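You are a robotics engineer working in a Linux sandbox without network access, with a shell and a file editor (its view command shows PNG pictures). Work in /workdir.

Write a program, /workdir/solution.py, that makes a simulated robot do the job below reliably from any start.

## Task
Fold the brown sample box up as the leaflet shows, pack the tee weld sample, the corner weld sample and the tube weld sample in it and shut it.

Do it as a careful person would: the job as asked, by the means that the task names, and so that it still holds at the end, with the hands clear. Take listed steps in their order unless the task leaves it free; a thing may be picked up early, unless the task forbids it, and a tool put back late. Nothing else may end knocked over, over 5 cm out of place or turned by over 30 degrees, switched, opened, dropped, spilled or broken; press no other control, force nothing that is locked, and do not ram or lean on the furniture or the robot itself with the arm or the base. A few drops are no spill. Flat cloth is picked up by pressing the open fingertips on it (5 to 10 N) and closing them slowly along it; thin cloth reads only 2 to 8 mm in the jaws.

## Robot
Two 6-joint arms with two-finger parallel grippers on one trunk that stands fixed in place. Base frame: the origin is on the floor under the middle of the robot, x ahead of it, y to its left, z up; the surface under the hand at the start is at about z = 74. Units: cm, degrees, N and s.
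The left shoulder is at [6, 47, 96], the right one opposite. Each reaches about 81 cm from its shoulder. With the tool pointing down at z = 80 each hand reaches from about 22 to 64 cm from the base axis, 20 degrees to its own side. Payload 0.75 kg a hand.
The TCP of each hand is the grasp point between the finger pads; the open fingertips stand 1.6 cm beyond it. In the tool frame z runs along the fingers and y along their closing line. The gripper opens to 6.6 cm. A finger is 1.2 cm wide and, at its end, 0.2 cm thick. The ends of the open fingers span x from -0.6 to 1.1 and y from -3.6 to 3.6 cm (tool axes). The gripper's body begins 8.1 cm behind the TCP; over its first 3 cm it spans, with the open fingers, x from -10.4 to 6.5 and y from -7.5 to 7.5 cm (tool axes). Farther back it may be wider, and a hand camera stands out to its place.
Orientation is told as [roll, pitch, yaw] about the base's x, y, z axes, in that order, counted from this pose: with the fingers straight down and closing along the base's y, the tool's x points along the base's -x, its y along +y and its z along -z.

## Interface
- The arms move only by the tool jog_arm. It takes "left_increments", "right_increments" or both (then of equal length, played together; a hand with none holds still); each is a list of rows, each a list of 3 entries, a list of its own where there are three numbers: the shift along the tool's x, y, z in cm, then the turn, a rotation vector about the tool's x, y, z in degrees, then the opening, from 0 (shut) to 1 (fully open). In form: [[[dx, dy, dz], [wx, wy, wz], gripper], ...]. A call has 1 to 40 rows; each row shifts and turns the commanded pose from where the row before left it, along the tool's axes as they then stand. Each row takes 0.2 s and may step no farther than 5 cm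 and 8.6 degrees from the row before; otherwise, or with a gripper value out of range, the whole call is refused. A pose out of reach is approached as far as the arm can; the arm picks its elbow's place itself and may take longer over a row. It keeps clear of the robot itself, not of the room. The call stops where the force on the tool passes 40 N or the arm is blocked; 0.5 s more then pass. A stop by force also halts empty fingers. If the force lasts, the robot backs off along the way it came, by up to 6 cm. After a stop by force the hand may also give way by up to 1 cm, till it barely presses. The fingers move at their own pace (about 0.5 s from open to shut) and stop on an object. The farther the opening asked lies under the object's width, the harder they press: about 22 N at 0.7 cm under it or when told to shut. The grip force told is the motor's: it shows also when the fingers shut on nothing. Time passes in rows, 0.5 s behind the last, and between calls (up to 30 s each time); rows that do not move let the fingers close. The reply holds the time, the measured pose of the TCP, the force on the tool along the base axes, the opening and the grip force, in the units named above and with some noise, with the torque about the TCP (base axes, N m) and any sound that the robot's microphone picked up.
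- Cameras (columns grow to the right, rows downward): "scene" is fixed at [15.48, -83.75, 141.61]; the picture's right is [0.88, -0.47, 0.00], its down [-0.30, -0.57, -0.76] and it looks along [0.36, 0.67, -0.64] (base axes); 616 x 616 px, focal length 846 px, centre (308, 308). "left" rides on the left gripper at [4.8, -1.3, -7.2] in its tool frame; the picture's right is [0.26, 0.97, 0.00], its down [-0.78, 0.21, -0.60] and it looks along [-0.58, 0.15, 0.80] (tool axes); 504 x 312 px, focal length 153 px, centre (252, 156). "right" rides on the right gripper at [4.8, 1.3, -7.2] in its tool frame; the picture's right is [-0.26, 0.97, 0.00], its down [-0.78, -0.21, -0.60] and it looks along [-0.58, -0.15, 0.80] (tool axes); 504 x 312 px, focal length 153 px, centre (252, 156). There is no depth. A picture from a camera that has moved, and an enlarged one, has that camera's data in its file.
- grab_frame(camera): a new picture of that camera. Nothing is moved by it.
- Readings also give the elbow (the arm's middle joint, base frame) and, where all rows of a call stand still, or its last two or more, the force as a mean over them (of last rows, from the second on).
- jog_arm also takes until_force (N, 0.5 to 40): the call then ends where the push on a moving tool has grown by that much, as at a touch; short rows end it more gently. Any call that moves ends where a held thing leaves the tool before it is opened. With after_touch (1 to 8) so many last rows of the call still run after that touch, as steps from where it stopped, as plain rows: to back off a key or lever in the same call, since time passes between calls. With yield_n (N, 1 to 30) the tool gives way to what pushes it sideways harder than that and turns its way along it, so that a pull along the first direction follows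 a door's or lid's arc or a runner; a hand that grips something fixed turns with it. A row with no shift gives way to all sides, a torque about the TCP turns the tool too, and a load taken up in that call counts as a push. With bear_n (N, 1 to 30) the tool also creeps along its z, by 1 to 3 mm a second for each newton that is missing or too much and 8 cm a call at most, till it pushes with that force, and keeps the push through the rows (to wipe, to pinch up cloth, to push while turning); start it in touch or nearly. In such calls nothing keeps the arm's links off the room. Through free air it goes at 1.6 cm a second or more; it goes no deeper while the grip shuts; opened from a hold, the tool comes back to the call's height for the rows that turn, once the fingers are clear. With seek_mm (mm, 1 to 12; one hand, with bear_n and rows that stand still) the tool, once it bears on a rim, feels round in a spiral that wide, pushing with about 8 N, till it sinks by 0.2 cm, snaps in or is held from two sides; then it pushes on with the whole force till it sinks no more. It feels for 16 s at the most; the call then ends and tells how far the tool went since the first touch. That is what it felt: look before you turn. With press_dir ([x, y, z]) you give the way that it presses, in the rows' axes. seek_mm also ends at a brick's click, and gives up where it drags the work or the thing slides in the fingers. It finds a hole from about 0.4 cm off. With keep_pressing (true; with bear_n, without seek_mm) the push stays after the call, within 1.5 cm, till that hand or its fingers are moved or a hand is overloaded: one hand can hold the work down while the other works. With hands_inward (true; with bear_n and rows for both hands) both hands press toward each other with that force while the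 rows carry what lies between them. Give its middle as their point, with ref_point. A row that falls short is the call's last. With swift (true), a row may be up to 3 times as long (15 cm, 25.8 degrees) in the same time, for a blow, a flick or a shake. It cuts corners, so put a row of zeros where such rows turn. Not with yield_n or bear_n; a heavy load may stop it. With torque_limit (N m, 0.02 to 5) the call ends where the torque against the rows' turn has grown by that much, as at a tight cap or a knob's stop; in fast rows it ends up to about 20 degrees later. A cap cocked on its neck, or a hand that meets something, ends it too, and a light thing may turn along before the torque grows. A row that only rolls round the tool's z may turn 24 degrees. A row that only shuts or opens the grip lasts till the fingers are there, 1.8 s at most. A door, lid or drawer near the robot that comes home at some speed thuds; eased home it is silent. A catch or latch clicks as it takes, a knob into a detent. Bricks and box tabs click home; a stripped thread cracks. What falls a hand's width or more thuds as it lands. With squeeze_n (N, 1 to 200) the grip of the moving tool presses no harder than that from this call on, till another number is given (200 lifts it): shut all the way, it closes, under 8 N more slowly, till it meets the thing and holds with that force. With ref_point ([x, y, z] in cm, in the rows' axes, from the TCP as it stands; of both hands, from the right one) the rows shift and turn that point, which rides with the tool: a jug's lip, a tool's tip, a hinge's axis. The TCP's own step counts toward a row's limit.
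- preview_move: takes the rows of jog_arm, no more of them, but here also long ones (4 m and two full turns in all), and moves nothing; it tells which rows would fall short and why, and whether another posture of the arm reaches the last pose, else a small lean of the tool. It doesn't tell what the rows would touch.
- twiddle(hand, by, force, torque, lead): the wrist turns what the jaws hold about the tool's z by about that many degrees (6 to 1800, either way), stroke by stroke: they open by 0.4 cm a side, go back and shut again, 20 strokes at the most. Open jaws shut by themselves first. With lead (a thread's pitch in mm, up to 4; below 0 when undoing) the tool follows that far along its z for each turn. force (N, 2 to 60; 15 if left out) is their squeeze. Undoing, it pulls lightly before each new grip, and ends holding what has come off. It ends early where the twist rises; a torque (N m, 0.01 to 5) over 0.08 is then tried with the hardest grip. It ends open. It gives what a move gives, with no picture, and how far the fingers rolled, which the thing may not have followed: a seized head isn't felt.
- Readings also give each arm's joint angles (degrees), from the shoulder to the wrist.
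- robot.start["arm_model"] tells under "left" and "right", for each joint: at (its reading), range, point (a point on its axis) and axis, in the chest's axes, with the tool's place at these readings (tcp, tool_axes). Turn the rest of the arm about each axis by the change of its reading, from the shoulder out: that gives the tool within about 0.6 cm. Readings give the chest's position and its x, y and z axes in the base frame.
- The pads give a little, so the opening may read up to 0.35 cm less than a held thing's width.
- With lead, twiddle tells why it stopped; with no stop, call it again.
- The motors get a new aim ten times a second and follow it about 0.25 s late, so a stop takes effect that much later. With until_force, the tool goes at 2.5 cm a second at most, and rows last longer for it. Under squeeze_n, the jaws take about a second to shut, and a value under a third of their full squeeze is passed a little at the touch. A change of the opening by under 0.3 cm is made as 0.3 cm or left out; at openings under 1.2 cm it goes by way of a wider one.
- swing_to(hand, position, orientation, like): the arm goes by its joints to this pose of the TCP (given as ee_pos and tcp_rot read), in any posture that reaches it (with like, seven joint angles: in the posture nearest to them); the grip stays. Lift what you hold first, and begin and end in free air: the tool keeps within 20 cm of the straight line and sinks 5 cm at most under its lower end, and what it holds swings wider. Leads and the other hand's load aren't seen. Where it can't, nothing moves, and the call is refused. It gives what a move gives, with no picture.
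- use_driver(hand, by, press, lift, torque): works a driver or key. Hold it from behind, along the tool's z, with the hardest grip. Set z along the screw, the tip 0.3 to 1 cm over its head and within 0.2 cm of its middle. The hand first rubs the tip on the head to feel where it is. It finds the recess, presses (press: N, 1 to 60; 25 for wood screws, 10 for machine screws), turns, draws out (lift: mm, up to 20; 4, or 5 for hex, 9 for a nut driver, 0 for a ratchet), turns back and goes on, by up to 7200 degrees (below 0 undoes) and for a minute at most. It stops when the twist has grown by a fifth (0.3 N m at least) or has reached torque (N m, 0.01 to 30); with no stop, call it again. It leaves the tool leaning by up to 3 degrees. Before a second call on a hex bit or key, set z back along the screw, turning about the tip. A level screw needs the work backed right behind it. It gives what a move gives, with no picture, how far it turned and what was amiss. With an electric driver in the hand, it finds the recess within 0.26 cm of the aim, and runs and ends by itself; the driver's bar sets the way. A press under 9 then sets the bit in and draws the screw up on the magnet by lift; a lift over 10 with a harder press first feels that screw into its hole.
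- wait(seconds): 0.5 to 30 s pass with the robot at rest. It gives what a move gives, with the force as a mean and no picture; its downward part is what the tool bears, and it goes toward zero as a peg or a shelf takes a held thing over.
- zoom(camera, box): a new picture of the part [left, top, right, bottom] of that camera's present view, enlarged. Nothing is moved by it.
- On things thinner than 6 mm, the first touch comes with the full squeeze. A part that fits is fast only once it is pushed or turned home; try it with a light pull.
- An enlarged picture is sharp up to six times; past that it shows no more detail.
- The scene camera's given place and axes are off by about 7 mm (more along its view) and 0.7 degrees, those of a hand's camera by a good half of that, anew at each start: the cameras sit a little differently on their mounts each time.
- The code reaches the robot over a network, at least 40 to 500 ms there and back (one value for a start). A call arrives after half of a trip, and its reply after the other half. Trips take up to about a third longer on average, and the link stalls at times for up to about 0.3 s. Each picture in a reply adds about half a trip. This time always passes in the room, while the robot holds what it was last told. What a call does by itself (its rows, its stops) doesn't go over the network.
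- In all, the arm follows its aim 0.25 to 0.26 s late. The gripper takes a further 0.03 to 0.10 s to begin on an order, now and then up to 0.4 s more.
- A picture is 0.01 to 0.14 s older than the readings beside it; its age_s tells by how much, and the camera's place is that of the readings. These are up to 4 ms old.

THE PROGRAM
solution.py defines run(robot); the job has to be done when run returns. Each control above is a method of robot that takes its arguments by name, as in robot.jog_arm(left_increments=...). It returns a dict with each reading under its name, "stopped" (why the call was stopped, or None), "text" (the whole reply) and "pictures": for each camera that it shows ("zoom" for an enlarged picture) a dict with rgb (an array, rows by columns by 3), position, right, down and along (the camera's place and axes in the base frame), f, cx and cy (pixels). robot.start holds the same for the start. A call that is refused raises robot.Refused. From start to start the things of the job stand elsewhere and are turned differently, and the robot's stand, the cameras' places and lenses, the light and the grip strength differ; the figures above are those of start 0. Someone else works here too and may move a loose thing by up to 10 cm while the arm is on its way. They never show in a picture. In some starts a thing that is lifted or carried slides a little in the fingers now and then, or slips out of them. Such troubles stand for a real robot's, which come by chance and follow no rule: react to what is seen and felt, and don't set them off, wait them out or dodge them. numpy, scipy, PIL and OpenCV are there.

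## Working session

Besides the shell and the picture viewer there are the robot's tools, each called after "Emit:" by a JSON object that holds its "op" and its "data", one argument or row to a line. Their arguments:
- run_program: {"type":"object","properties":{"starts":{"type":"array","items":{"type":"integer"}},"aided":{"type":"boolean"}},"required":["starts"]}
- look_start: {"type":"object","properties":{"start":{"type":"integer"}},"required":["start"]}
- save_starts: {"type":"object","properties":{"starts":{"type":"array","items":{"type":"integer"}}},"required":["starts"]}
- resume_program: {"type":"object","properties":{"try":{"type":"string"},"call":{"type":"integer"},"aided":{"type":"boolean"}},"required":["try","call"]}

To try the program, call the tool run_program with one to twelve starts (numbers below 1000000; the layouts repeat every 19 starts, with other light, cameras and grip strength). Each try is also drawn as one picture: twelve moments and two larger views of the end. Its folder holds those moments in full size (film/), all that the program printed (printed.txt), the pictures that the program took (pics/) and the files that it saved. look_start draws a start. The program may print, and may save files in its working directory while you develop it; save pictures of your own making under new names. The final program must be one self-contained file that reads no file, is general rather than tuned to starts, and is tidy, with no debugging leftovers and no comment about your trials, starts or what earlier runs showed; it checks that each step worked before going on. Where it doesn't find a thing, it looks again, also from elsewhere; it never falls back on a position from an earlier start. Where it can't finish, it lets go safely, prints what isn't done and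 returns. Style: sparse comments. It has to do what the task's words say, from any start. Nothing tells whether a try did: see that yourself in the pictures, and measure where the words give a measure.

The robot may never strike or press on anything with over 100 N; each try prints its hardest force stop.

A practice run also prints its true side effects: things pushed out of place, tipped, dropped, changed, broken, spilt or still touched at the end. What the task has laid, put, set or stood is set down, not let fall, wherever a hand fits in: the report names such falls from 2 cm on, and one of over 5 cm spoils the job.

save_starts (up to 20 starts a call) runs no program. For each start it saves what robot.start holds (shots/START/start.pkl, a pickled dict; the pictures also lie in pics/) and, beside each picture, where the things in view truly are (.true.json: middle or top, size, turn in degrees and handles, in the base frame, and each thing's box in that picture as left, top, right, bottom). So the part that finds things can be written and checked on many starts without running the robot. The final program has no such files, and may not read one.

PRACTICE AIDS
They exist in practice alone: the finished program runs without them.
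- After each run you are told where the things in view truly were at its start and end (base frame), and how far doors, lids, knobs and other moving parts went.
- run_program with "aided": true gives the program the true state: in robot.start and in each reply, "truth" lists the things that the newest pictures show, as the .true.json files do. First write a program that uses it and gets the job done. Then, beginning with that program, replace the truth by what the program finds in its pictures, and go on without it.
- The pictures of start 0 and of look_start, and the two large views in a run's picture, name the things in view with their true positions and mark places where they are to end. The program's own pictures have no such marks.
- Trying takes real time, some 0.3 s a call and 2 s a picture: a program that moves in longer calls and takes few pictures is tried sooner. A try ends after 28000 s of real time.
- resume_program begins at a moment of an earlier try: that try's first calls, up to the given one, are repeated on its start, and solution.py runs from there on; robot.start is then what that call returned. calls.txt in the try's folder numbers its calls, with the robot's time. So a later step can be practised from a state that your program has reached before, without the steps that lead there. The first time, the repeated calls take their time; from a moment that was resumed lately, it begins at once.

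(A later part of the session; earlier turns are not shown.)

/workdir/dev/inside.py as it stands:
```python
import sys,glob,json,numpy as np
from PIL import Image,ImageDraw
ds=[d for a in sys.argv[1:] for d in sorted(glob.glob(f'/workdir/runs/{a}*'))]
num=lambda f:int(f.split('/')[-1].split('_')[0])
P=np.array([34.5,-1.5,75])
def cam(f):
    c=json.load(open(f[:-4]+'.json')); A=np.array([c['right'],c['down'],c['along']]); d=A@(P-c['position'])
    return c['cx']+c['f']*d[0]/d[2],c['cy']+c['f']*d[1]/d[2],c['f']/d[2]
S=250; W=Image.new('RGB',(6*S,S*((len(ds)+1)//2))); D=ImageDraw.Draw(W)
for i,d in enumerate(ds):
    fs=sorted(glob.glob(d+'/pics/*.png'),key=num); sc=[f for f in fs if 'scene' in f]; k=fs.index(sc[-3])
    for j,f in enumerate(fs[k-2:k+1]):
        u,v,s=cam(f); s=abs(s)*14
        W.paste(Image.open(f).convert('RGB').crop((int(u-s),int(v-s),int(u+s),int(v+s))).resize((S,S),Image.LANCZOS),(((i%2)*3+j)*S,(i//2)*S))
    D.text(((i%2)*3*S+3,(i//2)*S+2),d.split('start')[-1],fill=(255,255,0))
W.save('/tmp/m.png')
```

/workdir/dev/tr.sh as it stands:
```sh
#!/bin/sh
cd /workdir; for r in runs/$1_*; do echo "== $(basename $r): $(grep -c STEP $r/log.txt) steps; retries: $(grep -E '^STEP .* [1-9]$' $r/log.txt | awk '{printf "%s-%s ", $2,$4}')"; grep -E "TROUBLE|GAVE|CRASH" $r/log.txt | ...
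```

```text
truly, at the start (base frame, cm): brown sample box middle [44.4, -2.5, 74.1], turned -20.0 degrees; tee weld sample middle [24.0, 7.6, 75.0], turned 24.0 degrees; brown sample box inside top [44.5, -2.4, 74.3], turned -20.0 degrees; corner weld sample middle [35.1, 26.5, 75.0], turned 74.0 degrees; tube weld sample middle [64.9, -13.8, 75.0], turned -152.0 degrees; brown sample box left lid wing middle [40.0, 15.0, 74.1], turned to 0.0 degrees (shut 90.0, open 0.0); brown sample box left back ear middle [36.5, 8.3, 74.1], turned to 0.0 degrees (shut 90.0, open 0.0); brown sample box lid middle [49.4, 11.4, 74.1], turned to -0.0 degrees (shut 90.0, open 0.0); brown sample box lid flap middle [51.6, 17.6, 74.1], turned to 0.0 degrees (shut 90.0, open 0.0); brown sample box back wall middle [47.0, 4.7, 74.1], turned to -0.0 degrees (shut 90.0, open 0.0); brown sample box left side middle [34.0, 1.2, 74.1], turned to 0.0 degrees (shut 90.0, open 0.0); brown sample box inner wall middle [40.4, -14.0, 74.1], turned to 0.0 degrees (shut 90.0, open 0.0); brown sample box left front ear middle [31.4, -6.1, 74.1], turned to -0.0 degrees (shut 90.0, open 0.0); brown sample box wall top middle [41.1, -11.9, 74.1], turned to -0.0 degrees (shut 90.0, open 0.0); brown sample box front wall middle [41.9, -9.7, 74.1], turned to -0.0 degrees (shut 90.0, open 0.0); brown sample box right lid wing middle [59.0, 8.2, 74.1], turned to 0.0 degrees (shut 90.0, open 0.0)
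truly, at the end (base frame, cm): brown sample box inside top [33.2, -0.3, 74.3], turned -36.0 degrees; brown sample box wall top middle [29.9, -4.8, 78.1], turned to 79.8 degrees (shut 90.0, open 0.0); brown sample box left lid wing middle [26.5, 5.0, 76.4], turned to 95.0 degrees (shut 90.0, open 0.0); brown sample box front wall middle [29.7, -5.1, 76.1], turned to 89.3 degrees (shut 90.0, open 0.0); brown sample box left side middle [25.7, 4.9, 76.1], turned to 91.6 degrees (shut 90.0, open 0.0); brown sample box inner wall middle [30.1, -4.5, 76.3], turned to 99.0 degrees (shut 90.0, open 0.0); brown sample box lid flap middle [30.4, -4.1, 76.1], turned to 84.4 degrees (shut 90.0, open 0.0); brown sample box right side middle [40.5, -5.9, 76.1], turned to 89.9 degrees (shut 90.0, open 0.0); brown sample box back wall middle [36.5, 4.2, 76.1], turned to 87.1 degrees (shut 90.0, open 0.0); brown sample box lid middle [33.5, 0.1, 77.9], turned to 95.1 degrees (shut 90.0, open 0.0); sample box leaflet middle [69.6, 31.3, 87.3], turned -41.0 degrees
truly, parts that move: brown sample box left lid wing turns from 90 (shut) to 0 (open) degrees: 0 at the start, 0 to 168.8 on the way, 95 at the end; brown sample box left back ear turns from 90 (shut) to 0 (open) degrees: 0 at the start, -67.1 to 172.1 on the way, 94.1 at the end; brown sample box lid turns from 90 (shut) to 0 (open) degrees: -0 at the start, -2.2 to 95.1 on the way, 95.1 at the end; brown sample box lid flap turns from 90 (shut) to 0 (open) degrees: 0 at the start, 0 to 116.3 on the way, 84.4 at the end; brown sample box back wall turns from 90 (shut) to 0 (open) degrees: -0 at the start, -0.4 to 90.9 on the way, 87.1 at the end; brown sample box left side turns from 90 (shut) to 0 (open) degrees: 0 at the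 start, 0 to 156.8 on the way, 91.6 at the end; brown sample box inner wall turns from 90 (shut) to 0 (open) degrees: 0 at the start, 0 to 110.3 on the way, 99 at the end; brown sample box left front ear turns from 90 (shut) to 0 (open) degrees: -0 at the start, -67.1 to 166.5 on the way, 89.5 at the end
Trouble in trying to pack the tube sample: a hand was stopped: stopped in row 6 (right hand): the held thing left the tool; the commanded pose is now the measured one.

start 3005: the program ran to its end; ended at 828 s after 489 calls; force stops 0; side effects: none; picture: runs/118_start3005/film.png
truly, at the start (base frame, cm): brown sample box middle [37.2, 5.8, 74.1], turned -56.0 degrees; tee weld sample middle [22.3, 22.8, 75.0], turned -1.0 degrees; brown sample box inside top [37.3, 5.9, 74.3], turned -56.0 degrees; corner weld sample middle [28.0, 33.6, 75.0], turned 73.0 degrees; tube weld sample middle [55.1, -1.7, 75.0], turned -70.0 degrees; brown sample box left lid wing middle [43.9, 22.6, 74.1], turned to 0.0 degrees (shut 90.0, open 0.0); brown sample box right front ear middle [37.0, -7.7, 74.1], turned to -0.0 degrees (shut 90.0, open 0.0); brown sample box front wall middle [30.9, 1.6, 74.1], turned to -0.0 degrees (shut 90.0, open 0.0); brown sample box wall top middle [29.0, 0.3, 74.1], turned to -0.0 degrees (shut 90.0, open 0.0); brown sample box inner wall middle [27.1, -1.0, 74.1], turned to 0.0 degrees (shut 90.0, open 0.0); brown sample box left back ear middle [37.2, 19.2, 74.1], turned to 0.0 degrees (shut 90.0, open 0.0); brown sample box right side middle [43.4, -3.4, 74.1], turned to 0.0 degrees (shut 90.0, open 0.0); brown sample box right back ear middle [49.6, 0.9, 74.1], turned to 0.0 degrees (shut 90.0, open 0.0);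 brown sample box back wall middle [43.5, 10.1, 74.1], turned to -0.0 degrees (shut 90.0, open 0.0); brown sample box left side middle [30.9, 15.0, 74.1], turned to 0.0 degrees (shut 90.0, open 0.0); brown sample box left front ear middle [24.5, 10.7, 74.1], turned to -0.0 degrees (shut 90.0, open 0.0)
truly, at the end (base frame, cm): brown sample box inside top [33.1, -2.9, 74.3], turned -31.0 degrees; brown sample box wall top middle [30.2, -7.7, 78.1], turned to 79.5 degrees (shut 90.0, open 0.0); brown sample box front wall middle [30.1, -7.9, 76.1], turned to 89.3 degrees (shut 90.0, open 0.0); brown sample box inner wall middle [30.4, -7.3, 76.3], turned to 99.3 degrees (shut 90.0, open 0.0); brown sample box lid flap middle [30.7, -6.9, 75.9], turned to 83.2 degrees (shut 90.0, open 0.0); brown sample box right side middle [40.8, -7.8, 76.1], turned to 89.8 degrees (shut 90.0, open 0.0); brown sample box lid middle [33.4, -2.5, 77.7], turned to 96.2 degrees (shut 90.0, open 0.0); brown sample box left lid wing middle [25.9, 1.8, 76.3], turned to 96.0 degrees (shut 90.0, open 0.0); brown sample box left side middle [25.2, 1.7, 76.1], turned to 89.9 degrees (shut 90.0, open 0.0); brown sample box back wall middle [36.0, 1.9, 76.1], turned to 87.2 degrees (shut 90.0, open 0.0); sample box leaflet middle [68.7, 26.6, 87.3], turned -48.0 degrees
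truly, parts that move: brown sample box left lid wing turns from 90 (shut) to 0 (open) degrees: 0 at the start, 0 to 169.3 on the way, 96 at the end; brown sample box right front ear turns from 90 (shut) to 0 (open) degrees: -0 at the start, -35.9 to 164.3 on the way, 89.5 at the end; brown sample box front wall turns from 90 (shut) to 0 (open) degrees: -0 at the start, -0.7 to 91.6 on the way, 89.3 at the end; brown sample box wall top turns from 90 (shut) to 0 (open) degrees: -0 at the start, -0 to 98.3 on the way, 79.5 at the end; brown sample box inner wall turns from 90 (shut) to 0 (open) degrees: 0 at the start, 0 to 110.5 on the way, 99.3 at the end; brown sample box left back ear turns from 90 (shut) to 0 (open) degrees: 0 at the start, -68.5 to 172 on the way, 98 at the end; brown sample box right side turns from 90 (shut) to 0 (open) degrees: 0 at the start, 0 to 148.6 on the way, 89.8 at the end; brown sample box right back ear turns from 90 (shut) to 0 (open) degrees: 0 at the start, -35.8 to 172 on the way, 97.4 at the end
Trouble in trying to pack the tube sample: the tube sample is not in the jaws.

start 3006: the program ran to its end; ended at 832 s after 540 calls; force stops 0; side effects: none; picture: runs/118_start3006/film.png
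truly, at the start (base frame, cm): brown sample box middle [45.5, 8.6, 74.1], turned 157.0 degrees; tee weld sample middle [31.3, 31.0, 75.0], turned 63.0 degrees; brown sample box inside top [45.4, 8.5, 74.3], turned 157.0 degrees; corner weld sample middle [28.4, 18.1, 75.0], turned 101.0 degrees; tube weld sample middle [48.2, -16.7, 75.0], turned -86.0 degrees; brown sample box right front ear middle [38.3, 20.1, 74.1], turned to -0.0 degrees (shut 90.0, open 0.0); brown sample box right lid wing middle [30.3, -1.2, 74.1], turned to 0.0 degrees (shut 90.0, open 0.0); sample box leaflet middle [58.8, 41.5, 87.3], turned -24.0 degrees; brown sample box right back ear middle [32.3, 6.0, 74.1], turned to 0.0 degrees (shut 90.0, open 0.0); brown sample box lid flap middle [37.1, -11.1, 74.1], turned to 0.0 degrees (shut 90.0, open 0.0); brown sample box lid middle [39.7, -4.9, 74.1], turned to -0.0 degrees (shut 90.0, open 0.0); brown sample box inner wall middle [50.3, 19.8, 74.1], turned to 0.0 degrees (shut 90.0, open 0.0); brown sample box right side middle [35.3, 13.0, 74.1], turned to 0.0 degrees (shut 90.0, open 0.0); brown sample box wall top middle [49.4, 17.7, 74.1], turned to -0.0 degrees (shut 90.0, open 0.0); brown sample box front wall middle [48.5, 15.6, 74.1], turned to -0.0 degrees (shut 90.0, open 0.0); brown sample box back wall middle [42.5, 1.6, 74.1], turned to -0.0 degrees (shut 90.0, open 0.0)
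truly, at the end (base frame, cm): brown sample box inside top [34.2, -1.2, 74.3], turned -34.0 degrees; brown sample box wall top middle [31.1, -5.8, 78.1], turned to 80.0 degrees (shut 90.0, open 0.0); brown sample box front wall middle [30.9, -6.1, 76.1], turned to 89.3 degrees (shut 90.0, open 0.0); brown sample box inner wall middle [31.3, -5.5, 76.3], turned to 98.8 degrees (shut 90.0, open 0.0); brown sample box lid flap middle [31.6, -5.1, 76.0], turned to 83.4 degrees (shut 90.0, open 0.0); brown sample box left lid wing middle [27.3, 3.8, 76.4], turned to 96.4 degrees (shut 90.0, open 0.0); brown sample box left side middle [26.5, 3.7, 76.1], turned to 90.9 degrees (shut 90.0, open 0.0); sample box leaflet middle [58.8, 41.5, 87.3], turned -24.0 degrees; brown sample box right side middle [41.7, -6.4, 76.1], turned to 89.8 degrees (shut 90.0, open 0.0); brown sample box back wall middle [37.3, 3.4, 76.1], turned to 87.0 degrees (shut 90.0, open 0.0); brown sample box lid middle [34.5, -0.8, 77.8], turned to 96.0 degrees (shut 90.0, open 0.0)
truly, parts that move: brown sample box right front ear turns from 90 (shut) to 0 (open) degrees: -0 at the start, -55.4 to 165.3 on the way, 89.5 at the end; brown sample box right lid wing turns from 90 (shut) to 0 (open) degrees: 0 at the start, 0 to 171.9 on the way, 97.8 at the end; brown sample box right back ear turns from 90 (shut) to 0 (open) degrees: 0 at the start, -55.4 to 172 on the way, 93 at the end; brown sample box lid flap turns from 90 (shut) to 0 (open) degrees: 0 at the start, 0 to 114.3 on the way, 83.4 at the end; brown sample box lid turns from 90 (shut) to 0 (open) degrees: -0 at the start, -2 to 96 on the way, 96 at the end; brown sample box inner wall turns from 90 (shut) to 0 (open) degrees: 0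 at the start, 0 to 109 on the way, 98.8 at the end; brown sample box right side turns from 90 (shut) to 0 (open) degrees: 0 at the start, -0.1 to 154.2 on the way, 89.8 at the end; brown sample box wall top turns from 90 (shut) to 0 (open) degrees: -0 at the start, -0 to 98.5 on the way, 80 at the end

start 3007: the program ran to its end; ended at 951 s after 463 calls; force stops 1, the hardest at 40 N; side effects: none; picture: runs/118_start3007/film.png
truly, at the start (base frame, cm): brown sample box middle [47.7, 6.0, 74.1], turned -35.0 degrees; tee weld sample middle [26.9, 12.7, 75.0], turned -14.0 degrees; brown sample box inside top [47.8, 6.1, 74.3], turned -35.0 degrees; corner weld sample middle [32.5, 22.8, 75.0], turned 52.0 degrees; tube weld sample middle [54.0, -20.4, 75.0], turned -80.0 degrees; brown sample box inner wall middle [40.8, -4.0, 74.1], turned to 0.0 degrees (shut 90.0, open 0.0); brown sample box left front ear middle [34.2, 6.0, 74.1], turned to -0.0 degrees (shut 90.0, open 0.0); brown sample box wall top middle [42.1, -2.1, 74.1], turned to -0.0 degrees (shut 90.0, open 0.0); brown sample box front wall middle [43.4, -0.3, 74.1], turned to -0.0 degrees (shut 90.0, open 0.0); brown sample box left side middle [38.6, 12.4, 74.1], turned to 0.0 degrees (shut 90.0, open 0.0); brown sample box right front ear middle [52.4, -6.7, 74.1], turned to -0.0 degrees (shut 90.0, open 0.0); brown sample box left back ear middle [42.9, 18.5, 74.1], turned to 0.0 degrees (shut 90.0, open 0.0); brown sample box right side middle [56.8, -0.3, 74.1], turned to 0.0 degrees (shut 90.0, open 0.0); brown sample box back wall middle [52.1, 12.3, 74.1], turned to -0.0 degrees (shut 90.0, open 0.0); brown sample box left lid wing middle [48.0, 24.1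, 74.1], turned to 0.0 degrees (shut 90.0, open 0.0); brown sample box right back ear middle [61.1, 5.9, 74.1], turned to 0.0 degrees (shut 90.0, open 0.0)
truly, at the end (base frame, cm): brown sample box inside top [36.3, -1.6, 74.3], turned -38.0 degrees; brown sample box wall top middle [32.8, -5.9, 78.1], turned to 80.0 degrees (shut 90.0, open 0.0); brown sample box front wall middle [32.6, -6.2, 76.1], turned to 89.3 degrees (shut 90.0, open 0.0); brown sample box inner wall middle [33.1, -5.6, 76.3], turned to 98.8 degrees (shut 90.0, open 0.0); brown sample box left side middle [29.0, 3.9, 76.1], turned to 91.6 degrees (shut 90.0, open 0.0); brown sample box right side middle [43.3, -7.4, 76.1], turned to 91.4 degrees (shut 90.0, open 0.0); brown sample box lid middle [36.6, -1.2, 77.7], turned to 96.5 degrees (shut 90.0, open 0.0); brown sample box back wall middle [39.7, 2.8, 76.1], turned to 87.1 degrees (shut 90.0, open 0.0); sample box leaflet middle [70.8, 33.1, 87.3], turned -47.0 degrees
truly, parts that move: brown sample box inner wall turns from 90 (shut) to 0 (open) degrees: 0 at the start, 0 to 109.7 on the way, 98.8 at the end; brown sample box left front ear turns from 90 (shut) to 0 (open) degrees: -0 at the start, -70.6 to 166.3 on the way, 89.5 at the end; brown sample box wall top turns from 90 (shut) to 0 (open) degrees: -0 at the start, -0 to 98.6 on the way, 80 at the end; brown sample box front wall turns from 90 (shut) to 0 (open) degrees: -0 at the start, -0 to 91.4 on the way, 89.3 at the end; brown sample box left side turns from 90 (shut) to 0 (open) degrees: 0 at the start, 0 to 157.9 on the way, 91.6 at the end; brown sample box right front ear turns from 90 (shut) to 0 (open) degrees: -0 at the start, -73.9 to 163.9 on the way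, 89.5 at the end; brown sample box left back ear turns from 90 (shut) to 0 (open) degrees: 0 at the start, -70.5 to 172 on the way, 93.1 at the end; brown sample box right side turns from 90 (shut) to 0 (open) degrees: 0 at the start, 0 to 159.3 on the way, 91.4 at the end
Trouble in trying to fold a side up: a hand was stopped: stopped in row 3 (right hand): the force on the tool passed its limit at 40 N (the readings are from after the stop); the commanded pose is now the measured one.

start 3010: the program ran to its end; ended at 813 s after 470 calls; force stops 0; side effects: none; picture: runs/118_start3010/film.png
truly, at the start (base frame, cm): brown sample box middle [36.2, -3.8, 74.1], turned -35.0 degrees; tee weld sample middle [39.6, 24.8, 75.0], turned -35.0 degrees; brown sample box inside top [36.3, -3.6, 74.3], turned -35.0 degrees; corner weld sample middle [23.7, 20.0, 75.0], turned 99.0 degrees; tube weld sample middle [62.7, -18.0, 75.0], turned 59.0 degrees; brown sample box left lid wing middle [36.6, 14.3, 74.1], turned to 0.0 degrees (shut 90.0, open 0.0); brown sample box left back ear middle [31.5, 8.8, 74.1], turned to 0.0 degrees (shut 90.0, open 0.0); brown sample box left side middle [27.1, 2.7, 74.1], turned to 0.0 degrees (shut 90.0, open 0.0); brown sample box lid middle [44.7, 8.2, 74.1], turned to -0.0 degrees (shut 90.0, open 0.0); brown sample box back wall middle [40.6, 2.5, 74.1], turned to -0.0 degrees (shut 90.0, open 0.0); brown sample box front wall middle [31.7, -10.0, 74.1], turned to -0.0 degrees (shut 90.0, open 0.0); brown sample box wall top middle [30.4, -11.8, 74.1], turned to -0.0 degrees (shut 90.0, open 0.0); brown sample box inner wall middle [29.1, -13.7, 74.1], turned to -0.0 degrees (shut 90.0, open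 0.0); brown sample box lid flap middle [48.6, 13.7, 74.1], turned to 0.0 degrees (shut 90.0, open 0.0); brown sample box right front ear middle [40.7, -16.5, 74.1], turned to -0.0 degrees (shut 90.0, open 0.0); brown sample box right side middle [45.2, -10.2, 74.1], turned to 0.0 degrees (shut 90.0, open 0.0)
truly, at the end (base frame, cm): brown sample box inside top [33.0, -2.4, 74.3], turned -40.0 degrees; brown sample box wall top middle [29.5, -6.6, 78.1], turned to 78.4 degrees (shut 90.0, open 0.0); brown sample box front wall middle [29.2, -6.9, 76.1], turned to 89.4 degrees (shut 90.0, open 0.0); brown sample box inner wall middle [29.7, -6.3, 76.3], turned to 100.3 degrees (shut 90.0, open 0.0); brown sample box right side middle [39.9, -8.4, 76.1], turned to 89.7 degrees (shut 90.0, open 0.0); brown sample box right lid wing middle [39.8, -7.7, 76.5], turned to 94.7 degrees (shut 90.0, open 0.0); brown sample box lid middle [33.4, -2.0, 77.9], turned to 94.3 degrees (shut 90.0, open 0.0); brown sample box left side middle [26.0, 3.4, 76.1], turned to 91.3 degrees (shut 90.0, open 0.0); brown sample box back wall middle [36.6, 1.9, 76.1], turned to 87.0 degrees (shut 90.0, open 0.0); sample box leaflet middle [68.1, 24.0, 87.3], turned -33.0 degrees
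truly, parts that move: brown sample box left lid wing turns from 90 (shut) to 0 (open) degrees: 0 at the start, 0 to 172 on the way, 96 at the end; brown sample box left back ear turns from 90 (shut) to 0 (open) degrees: 0 at the start, -71.7 to 172 on the way, 99.1 at the end; brown sample box left side turns from 90 (shut) to 0 (open) degrees: 0 at the start, 0 to 158.4 on the way, 91.3 at the end; brown sample box lid turns from 90 (shut) to 0 (open) degrees: -0 at the start, -1.2 to 94.3 on the way, 94.3 at the end; brown sample box back wall turns from 90 (shut) to 0 (open) degrees: -0 at the start, -0.1 to 91.1 on the way, 87 at the end; brown sample box front wall turns from 90 (shut) to 0 (open) degrees: -0 at the start, -0.2 to 91.5 on the way, 89.4 at the end; brown sample box wall top turns from 90 (shut) to 0 (open) degrees: -0 at the start, -0 to 98.4 on the way, 78.4 at the end; brown sample box inner wall turns from 90 (shut) to 0 (open) degrees: -0 at the start, -0 to 110.4 on the way, 100.3 at the end

start 3011: the program ran to its end; ended at 983 s after 636 calls; force stops 0; side effects: none; picture: runs/118_start3011/film.png
truly, at the start (base frame, cm): brown sample box middle [44.8, -20.1, 74.1], turned 95.0 degrees; tee weld sample middle [27.0, -5.0, 75.0], turned 18.0 degrees; corner weld sample middle [36.0, 11.4, 75.0], turned -135.0 degrees; tube weld sample middle [27.6, -45.2, 75.0], turned -143.0 degrees; brown sample box right lid wing middle [29.0, -11.3, 74.1], turned to 0.0 degrees (shut 90.0, open 0.0); brown sample box right back ear middle [36.3, -9.7, 74.1], turned to 0.0 degrees (shut 90.0, open 0.0); brown sample box left lid wing middle [30.7, -31.4, 74.1], turned to 0.0 degrees (shut 90.0, open 0.0); brown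 sample box left back ear middle [38.2, -31.8, 74.1], turned to 0.0 degrees (shut 90.0, open 0.0); brown sample box right side middle [43.9, -9.0, 74.1], turned to 0.0 degrees (shut 90.0, open 0.0); brown sample box lid middle [30.1, -21.4, 74.1], turned to -0.0 degrees (shut 90.0, open 0.0); brown sample box lid flap middle [23.5, -21.9, 74.1], turned to 0.0 degrees (shut 90.0, open 0.0); brown sample box back wall middle [37.2, -20.8, 74.1], turned to -0.0 degrees (shut 90.0, open 0.0); brown sample box left side middle [45.7, -31.2, 74.1], turned to 0.0 degrees (shut 90.0, open 0.0); brown sample box right front ear middle [51.6, -8.4, 74.1], turned to -0.0 degrees (shut 90.0, open 0.0); brown sample box left front ear middle [53.4, -30.5, 74.1], turned to -0.0 degrees (shut 90.0, open 0.0); brown sample box front wall middle [52.4, -19.5, 74.1], turned to -0.0 degrees (shut 90.0, open 0.0)
truly, at the end (base frame, cm): brown sample box inside top [35.3, -3.3, 74.3], turned -40.0 degrees; brown sample box wall top middle [31.7, -7.5, 78.1], turned to 80.3 degrees (shut 90.0, open 0.0); brown sample box front wall middle [31.5, -7.7, 76.1], turned to 89.3 degrees (shut 90.0, open 0.0); brown sample box inner wall middle [32.0, -7.2, 76.3], turned to 98.5 degrees (shut 90.0, open 0.0); brown sample box lid flap middle [32.3, -6.9, 75.9], turned to 82.8 degrees (shut 90.0, open 0.0); brown sample box right side middle [42.2, -9.3, 76.1], turned to 90.2 degrees (shut 90.0, open 0.0); brown sample box lid middle [35.6, -2.9, 77.7], turned to 96.6 degrees (shut 90.0, open 0.0); brown sample box left lid wing middle [29.0, 2.5, 76.3], turned to 96.7 degrees (shut 90.0, open 0.0); brown sample box left side middle [28.2, 2.5, 76.1], turned to 91.1 degrees (shut 90.0, open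 0.0); brown sample box back wall middle [38.8, 1.0, 76.1], turned to 87.1 degrees (shut 90.0, open 0.0)
truly, parts that move: brown sample box right lid wing turns from 90 (shut) to 0 (open) degrees: 0 at the start, -0.1 to 172 on the way, 98 at the end; brown sample box right back ear turns from 90 (shut) to 0 (open) degrees: 0 at the start, -71.5 to 172 on the way, 101.8 at the end; brown sample box left lid wing turns from 90 (shut) to 0 (open) degrees: 0 at the start, 0 to 170.9 on the way, 96.7 at the end; brown sample box left back ear turns from 90 (shut) to 0 (open) degrees: 0 at the start, -63.8 to 172 on the way, 101.7 at the end; brown sample box right side turns from 90 (shut) to 0 (open) degrees: 0 at the start, 0 to 158.6 on the way, 90.2 at the end; brown sample box lid turns from 90 (shut) to 0 (open) degrees: -0 at the start, -4.3 to 96.6 on the way, 96.6 at the end; brown sample box lid flap turns from 90 (shut) to 0 (open) degrees: 0 at the start, 0 to 117.3 on the way, 82.8 at the end; brown sample box back wall turns from 90 (shut) to 0 (open) degrees: -0 at the start, -0.2 to 91.2 on the way, 87.1 at the end
```

```bash
cd /workdir; sh dev/tr.sh 118 12; python3 dev/inside.py 118_; grep -h "FORCE" runs/118*/log.txt | sed 's/FORCE [0-9]*//' | sed -E 's/: [0-9]+//g' | sort | uniq -c | sort -nr; grep -h "SOUND" runs/118*/log.txt | cut -c1-90| sed -E 's/[0-9.]+//g' | sort | uniq -c
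```

```text
== 118_start2010: 25 steps; retries: 
== 118_start2013: 24 steps; retries: 
== 118_start3000: 23 steps; retries: 
== 118_start3001: 26 steps; retries: pack-tee pack-tee 
      1 TROUBLE pack the tee sample the tee sample is not in the jaws
== 118_start3002: 27 steps; retries: fold-side fold-side raise-front 
== 118_start3003: 27 steps; retries: fold-wings pack-corner 
      1 TROUBLE fold the wings and the flap the hands cannot get at the box
== 118_start3004: 25 steps; retries: fold-side pack-tube 
      1 TROUBLE pack the tube sample a hand was stopped: stopped in row 6 (right hand): the held thing left the tool; the commanded pose i
== 118_start3005: 25 steps; retries: pack-tube pack-tube 
      1 TROUBLE pack the tube sample the tube sample is not in the jaws
== 118_start3006: 25 steps; retries: fold-side 
== 118_start3007: 23 steps; retries: fold-side 
      1 TROUBLE fold a side up a hand was stopped: stopped in row 3 (right hand): the force on the tool passed its limit at 40 N (the read
== 118_start3010: 23 steps; retries: 
== 118_start3011: 26 steps; retries: bring-box fold-side 
     10    {'right'} ['lock_front', 'roll_front']
      9    {'right'} ['bring', 'drag']
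      8    {'left'} ['fold_leaf', 'crease']
      6    {'left'} ['fold_side', 'pick_edge']
      5    {'left'} ['insist', 'fold_side']
      4    {'left'} ['insist', 'shut']
      3    {'left'} ['bring', 'drag']
     12   SOUND heard: click, click
```

```bash
cd /workdir; cat src/h_pack.py; cat dev/inside.py
```

```text
# ---------------------------------------------------------------- the samples

SLOTS = {'tee': (-5, 0.3), 'corner': (0, 0.3), 'tube': (5, 0.3)}
JAWS = {'tee': (0.1, 2.4), 'corner': (0.1, 2.4), 'tube': (1.8, 4.6)}
GRIP_TILTS = [(a, 0) for a in (0, 15, -15, 28, -28, 40, -40)] + list(product((0, 20, -20), (9, -9, 18, -18)))
STEEP_TILTS = [(52, 0), (-52, 0)]
DETOURS = [[]] + [[(x * s, y) for x, y in stops[first:]] for s in SIDES for first in (0, 1)
                  for stops in ([(13.8, 24), (13.8, 7), (9, 0.5)], [(19, 18), (19, 0)])]


class Packer(Lidder):
    def carry_line(self, name, goal, via):
        """The places (x, y, yaw), in the box's axes, by which a sample gets to a goal."""
        start = vec(*self.box.local((*self.samples[name][:2], TABLE))[:2], wrap(self.samples[name][2] - self.box.place[2]))
        stops, t = np.array([start[:2], *via, goal[:2]]), np.linspace(0, 1, 12)
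        along = np.r_[0, np.cumsum(length(np.diff(stops, axis=0)) + 0.01)]
        return np.stack([*(np.interp(t * along[-1], along, c) for c in stops.T), start[2] + (goal[2] - start[2]) * t], 1)

    def transfer_way(self, name, course, turned, tilt):
        """The jaws take a sample by its upright part and carry it low, round the lid and over the wall."""
        R, way = tool(turned) @ ry(tilt[0]), []
        low, line = 0.85 + lowest(R), self.carry_line(name, *course)
        skews = tilt[1] * np.linspace(1, -2, len(line)).clip(0)
        for (x, y, _), A, skew, S in zip(line, rz(line[:, 2]), skews, rx(skews)):
            high = (5 if self.locked and abs(x) < 20 and abs(y) < 17 else 2.8) + abs(skew) / 20
            way.append((vec(x, y, low + high) + A[:, 1] * SAMPLES[name][2], A @ R @ S, 0, NO_PUSH))
        first, last = ((vec(*p[:2], low + abs(R[2, 1]) * JAWS[name][1] / 4), R, JAWS[name][1] / SPAN, NO_PUSH) for p, R, _, _ in (way[0], way[-1]))
        return [(first[0] + UP * 7, *first[1:]), first, *way, last]

    def plan_transfer(self, name, goals, vias):
        def clear(course):
            load = np.array([(*self.box.world((x, y, 5.8)), 4) for x, y, _ in self.carry_line(name, *course)])
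            return self.inland(load).min() > min(2, *self.inland(load[[0, -1]])) - 0.5 - 2.5 * self.whim and apart(load[1:], np.r_[lid, self.leaflet]) > 0

        best, walls, lid = (-np.inf, None), self.card_balls(above=1), self.card_balls(above=4.6)
        courses = list(filter(clear, product(goals, vias)))
        if not courses:
            return None
        ways = Ways(partial(self.transfer_way, name), lambda course, turned, tilt: abs(tilt[0]) / 14 + abs(tilt[1]) / 8 + len(course[1]) / 6,
                    courses, range(0, 360, 45 if name == 'tube' else 180), GRIP_TILTS + STEEP_TILTS * (self.whim > 1))
        ways.cost += length(np.diff(ways.p, axis=1)).sum(1) / 40 + length(np.diff(ways.R[..., 0], axis=1)).sum(1) / 5
        for hand in HANDS:
            other = self.rig[OTHER[hand]]
            idle = other.balls(other.solve(*self.aside(other.name)[:2]), 1)
            kinds, bodies, margins = self.postures(hand, ways)
            scores = np.minimum(margins, 3) - ways.cost[kinds] - self.whim * self.rng.random(len(kinds))
            for i in np.argsort(-scores):
                if scores[i] > best[0]:
                    balls = np.linspace(bodies[i, :-1, 0], bodies[i, 1:, 0], 3, endpoint=False)
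                    gap = min(apart(balls, lid).min() - 0.5, apart(balls[..., 6:, :], walls).min(), apart(balls, idle).min() - 1)
                    if gap > 0:
                        best = max(best, (scores[i] + min(gap - 2, 0), (hand, ways.kinds[kinds[i]])), key=lambda b: b[0])
        return best[1]

    def peer(self, hand, spot, askew):
        """A hand's goal above a spot, its jaws turned as near as may be to a bearing."""
        ways = Ways(lambda facing, lean, towards: [(self.box.local(vec(*spot[:2], TABLE + 10)), self.box.axes.T @ tool(facing, lean, towards), 1, NO_PUSH)],
                    lambda facing, lean, towards: lean / 25 + abs(sin(facing - askew)) * 2, range(0, 360, 20), (0, 20, 40), range(0, 360, 45))
        kinds, bodies, margins = self.postures(hand, ways)
        if len(kinds):
            arm = self.rig[hand]
            turned = np.abs(arm.solve(self.box.world(ways.p[kinds, 0]), self.box.axes @ ways.R[kinds, 0]) - arm.q).max(1)
            margins = np.minimum(margins, apart(bodies[:, 0, 0], self.card_balls(above=1)))
            return ways.way(*ways.kinds[kinds[(np.minimum(margins, 3) - ways.cost[kinds] - turned / 200).argmax()]])[0]

    def search(self, name):
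        """Looks for a sample round its last known place, then all over the table."""
        last = self.samples.pop(name, None)
        spots = [] if last is None else [last]
        for spot in spots + [(32, 25), (32, -25), (48, 18), (48, -18), (35, 0), (55, 0), (30, 42), (30, -42), (50, -38)]:
            hand, views = HANDS[int(spot[1] < 0)], []
            for askew in (0, 90):
                goal = self.peer(hand, spot, askew)
                if goal:
                    self.hover(**{hand: (goal[0] + UP * 5, *goal[1:]), OTHER[hand]: self.local_aside(OTHER[hand])})
                    views.append(self.view(hand))
            if name in self.spot_samples(views + [self.view('scene')], name):
                return
        raise Trouble('the %s sample is not to be found' % name)

    def elbow_room(self, name, spots, card):
        """How far spots lie from whatever a sample should not touch, and how far from the nearer shoulder."""
        things = [(card, 6.3), (self.leaflet, 9)] + [(place[None], 8) for other, place in self.samples.items() if other != name]
        slack = np.min([gap_to(points, spots) - gap for points, gap in things] + [self.inland(spots) - 4.5, spots[:, 0] - 24], 0)
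        return slack, gap_to(np.array([arm.shoulder for arm in self.rig.arms.values()]), spots)

    def nudge_plan(self, name):
        def way(heading, facing, lean, towards):
            R, ahead = tool(heading + facing, lean, heading + towards), bearing(heading)
            p = self.box.local(start + bearing(yaw + 90) * SAMPLES[name][2]) + UP * (0.8 + lowest(R)) - ahead * (2.3 + 1.1 * (name == 'tube'))
            return [(p + ahead * far + UP * z, R, 0.2, NO_PUSH) for far, z in ((0, 7), (0, 0), (8.5, 0), (7.5, 0), (7.5, 7))]

        start, yaw = vec(*self.samples[name][:2], TABLE), self.samples[name][2]
        headings = yaw + (np.arange(0, 360, 20) if name == 'tube' else vec(65, 90, 115, -65, -90, -115))
        slack, reach = self.elbow_room(name, start + 7 * rz(headings)[..., 0], self.box.spots())
        headings = headings[np.argsort(np.abs(reach - 42) - 3 * np.minimum(slack, 0))[:3]] - self.box.place[2]
        return Ways(way, lambda heading, facing, lean, towards: lean / 20 + abs(sin(facing)) + (heading != headings[0]),
                    headings, range(0, 360, 45), (10, 25, 40, 55), range(0, 360, 30), check=slice(3))

    def nudge(self, name):
        """Pushes a sample that no hand can grip where it lies some way along the table."""
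        ways = self.nudge_plan(name)
        choice = self.share(ways)
        if not choice:
            raise Trouble('no hand can reach the %s sample' % name)
        note('nudge', choice)
        hand, way = choice[1], ways.way(*choice[2])
        self.let_go()
        self.hover(**{hand: way[0], OTHER[hand]: self.local_aside(OTHER[hand])})
        self.go(**{hand: way[1:]}, step=0.8)
        self.samples[name][:2] += 7 * bearing(choice[2][0] + self.box.place[2])[:2]
        self.search(name)

    def transfer(self, name, choice):
        if not choice:
            return self.nudge(name)
        (hand, kind), expected = choice, self.samples[name]
        note('transfer', name, choice)
        arm, way = self.rig[hand], self.transfer_way(name, *kind)
        self.let_go()
        self.hover(**{hand: self.peer(hand, expected, expected[2] + 90) or way[0], OTHER[hand]: self.local_aside(OTHER[hand])})
        views = [self.view(hand)]
        self.hover(**{hand: (*way[0][:2], 0.8)})
        if name not in self.spot_samples(views + [self.view(hand)], name, 16):
            return self.search(name)
        place, period = self.samples[name], {'tee': 180, 'corner': 360, 'tube': 90}[name]
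        place[2] -= period * np.round((place[2] - expected[2]) / period)
        if Box(place).off(expected) > 4:
            return
        way, (x, y, yaw) = self.transfer_way(name, *kind), kind[0][0]
        self.go(**{hand: [(way[1][0] + UP * 3, *way[1][1:]), way[1]]}, free=True)
        self.go(**{hand: (None, None, 0)}, rest=3)
        self.rig.carrying = hand
        self.handled.discard(name)
        try:
            for leg, step in ((way[2], 1), (way[3:-1], 1.6), ((way[-1][0] + UP * 1.2,), 1), ((way[-1][0] + UP * 0.1 + UP * 0.2 * bool(self.locked),), 0.5)):
                note('  gap', arm.gap)
                if arm.gap < JAWS[name][0]:
                    raise Trouble('the %s sample is not in the jaws' % name)
                self.go(**{hand: leg}, step=step, free=step > 0.5)
        except Trouble:
            if arm.gap > JAWS[name][0]:
                k = 2 + np.argmin([length(point[0][:2] - self.tip(hand)[:2]) for point in way[2:-1]])
                self.go(**{hand: way[k:1:-1] + [(way[1][0] + UP * 0.1,)]}, step=1)
            self.samples[name] = vec(*arm.pose()[0][:2], place[2])
            raise
        self.rig.carrying = None
        self.handled.add(name)
        self.samples[name] = vec(*self.box.world((x, y, 0))[:2], self.box.place[2] + yaw)
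        self.go(**{hand: [(None, None, way[-1][2] * 0.85), (), (), (way[-1][0] + UP * 9,)]})
        self.go(**{hand: (None, None, 0.8)})
        if name not in self.spot_samples([self.view(hand)], name, 16):
            self.search(name)

    def packed(self, name):
        if name not in self.samples or name not in self.handled:
            return False
        x, y, yaw = self.samples[name]
        corners = self.box.local(vec(x, y, TABLE) + sample_parts(name)[0] @ rz(-yaw))
        return (np.abs(corners[:, :2] - (0, 0.2)) < (8.2, 4.2)).all()

    def plan_rest(self, name, swept, liking):
        """The way to the best liked of the free spots that lie clear of the card."""
        spots, yaw = GRID[::5, ::5].reshape(-1, 3), wrap(self.samples[name][2] - self.box.place[2])
        slack, reach = self.elbow_room(name, spots, swept)
        slack = np.min([slack, reach - 22, 65 - reach], 0)
        costs = gap_to(liking[None], spots) - 5 * np.minimum(slack, 2) + 2 * np.maximum(reach - 56, 0)
        spots = spots[slack > 0][np.argsort(costs[slack > 0])]
        for i in range(0, min(len(spots), 64), 8):
            choice = self.plan_transfer(name, [(*self.box.local(spot)[:2], yaw + twist) for spot in spots[i:i + 8] for twist in (0, 60, -60)], [[]])
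            if choice:
                return choice

    def pack(self, name):
        """Takes a sample to its place in the box or, if no hand can do that, to a spot nearer to it."""
        if name not in self.samples:
            return self.search(name)
        self.relook()
        goals = [(*SLOTS[name], yaw) for yaw in range(-270, 271, 90 if name == 'tube' else 180)]
        nearer = self.box.origin + bearing(self.rng.uniform(0, 360)) * 20 * (self.whim > 1.5)
        self.transfer(name, self.plan_transfer(name, goals, DETOURS) or self.plan_rest(name, self.box.spots(), nearer))

    def in_the_way(self, name, swept):
        return name not in self.samples or gap_to(swept, self.samples[name]) < 5.5 - self.whim

    def park(self, name, swept):
        """Sets a sample down clear of where the card will be."""
        if name not in self.samples:
            return self.search(name)
        self.transfer(name, self.plan_rest(name, swept, self.samples[name]))

import sys,glob,json,numpy as np
from PIL import Image,ImageDraw
ds=[d for a in sys.argv[1:] for d in sorted(glob.glob(f'/workdir/runs/{a}*'))]
num=lambda f:int(f.split('/')[-1].split('_')[0])
P=np.array([34.5,-1.5,75])
def cam(f):
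    c=json.load(open(f[:-4]+'.json')); A=np.array([c['right'],c['down'],c['along']]); d=A@(P-c['position'])
    return c['cx']+c['f']*d[0]/d[2],c['cy']+c['f']*d[1]/d[2],c['f']/d[2]
S=250; W=Image.new('RGB',(6*S,S*((len(ds)+1)//2))); D=ImageDraw.Draw(W)
for i,d in enumerate(ds):
    fs=sorted(glob.glob(d+'/pics/*.png'),key=num); sc=[f for f in fs if 'scene' in f]; k=fs.index(sc[-3])
    for j,f in enumerate(fs[k-2:k+1]):
        u,v,s=cam(f); s=abs(s)*14
        W.paste(Image.open(f).convert('RGB').crop((int(u-s),int(v-s),int(u+s),int(v+s))).resize((S,S),Image.LANCZOS),(((i%2)*3+j)*S,(i//2)*S))
    D.text(((i%2)*3*S+3,(i//2)*S+2),d.split('start')[-1],fill=(255,255,0))
W.save('/tmp/m.png')
```

```bash
cd /workdir && ls && ls src dev | head -150 && wc -l src/*
```

```text
__pycache__
dev
pics
runs
shots
solution.py
src
src_v1
src_v10
src_v11
src_v2
src_v3
src_v4
src_v5
src_v6
src_v7
src_v8
src_v9
start0
dev:
base.py
blank.py
ck.py
dbg.py
e1.py
e10.py
e11.py
e2.py
e3.py
e31.py
e32.py
e4.py
e5.py
e6.py
e7.py
e70.py
e8.py
e9.py
earstats.py
ends.py
f1.py
f2.py
f3.py
f3_air.py
f4.py
f5.py
fake.py
final.py
final_subs.py
final_v1.py
final_v2.py
firsts.pkl
g1.py
g_lid_air.py
geom.py
h1.py
h2.py
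hulls.pkl
inside.py
j1.py
kin.py
last.sh
leaflets.pkl
lg.sh
lib.py
lib0.py
log.sh
looks.py
lr.sh
mk.sh
mock.py
mont.py
outl.py
p.py
pnp.py
q1.py
quiet.py
rect.py
rl.sh
showlook.py
showscene.py
sidestats.py
stops.py
t1.py
t10.py
t11.py
t2.py
t3.py
t4.py
t5.py
t6.py
t7.py
t8.py
t9.py
top.py
tr.sh
u1.py
u2.py
u3.py
u4.py
u5.py
u6.py
u7.py
v1.py
v2.py
w1.py
w2.py
w3.py
w4.py
x1.py
x2.py
x20.py
x21.py
x3.py
x30.py
x33.py
x34.py
x35.py
x4.py
x40.py
x5.py
x50.py
x51.py
x52.py
x53.py
x54.py
x55.py
x6.py
x7.py
y1.py
y2.py
y3.py
z1.py
z2.py
z3.py
z4.py
z5.py
z6.py
zoomat.py

src:
a_math.py
b_arm.py
c_box.py
d_sight.py
e_job.py
f_fold.py
g_lid.py
h_pack.py
i_all.py
    85 src/a_math.py
   223 src/b_arm.py
   114 src/c_box.py
   353 src/d_sight.py
   420 src/e_job.py
   342 src/f_fold.py
   205 src/g_lid.py
   191 src/h_pack.py
   178 src/i_all.py
  2111 total
```

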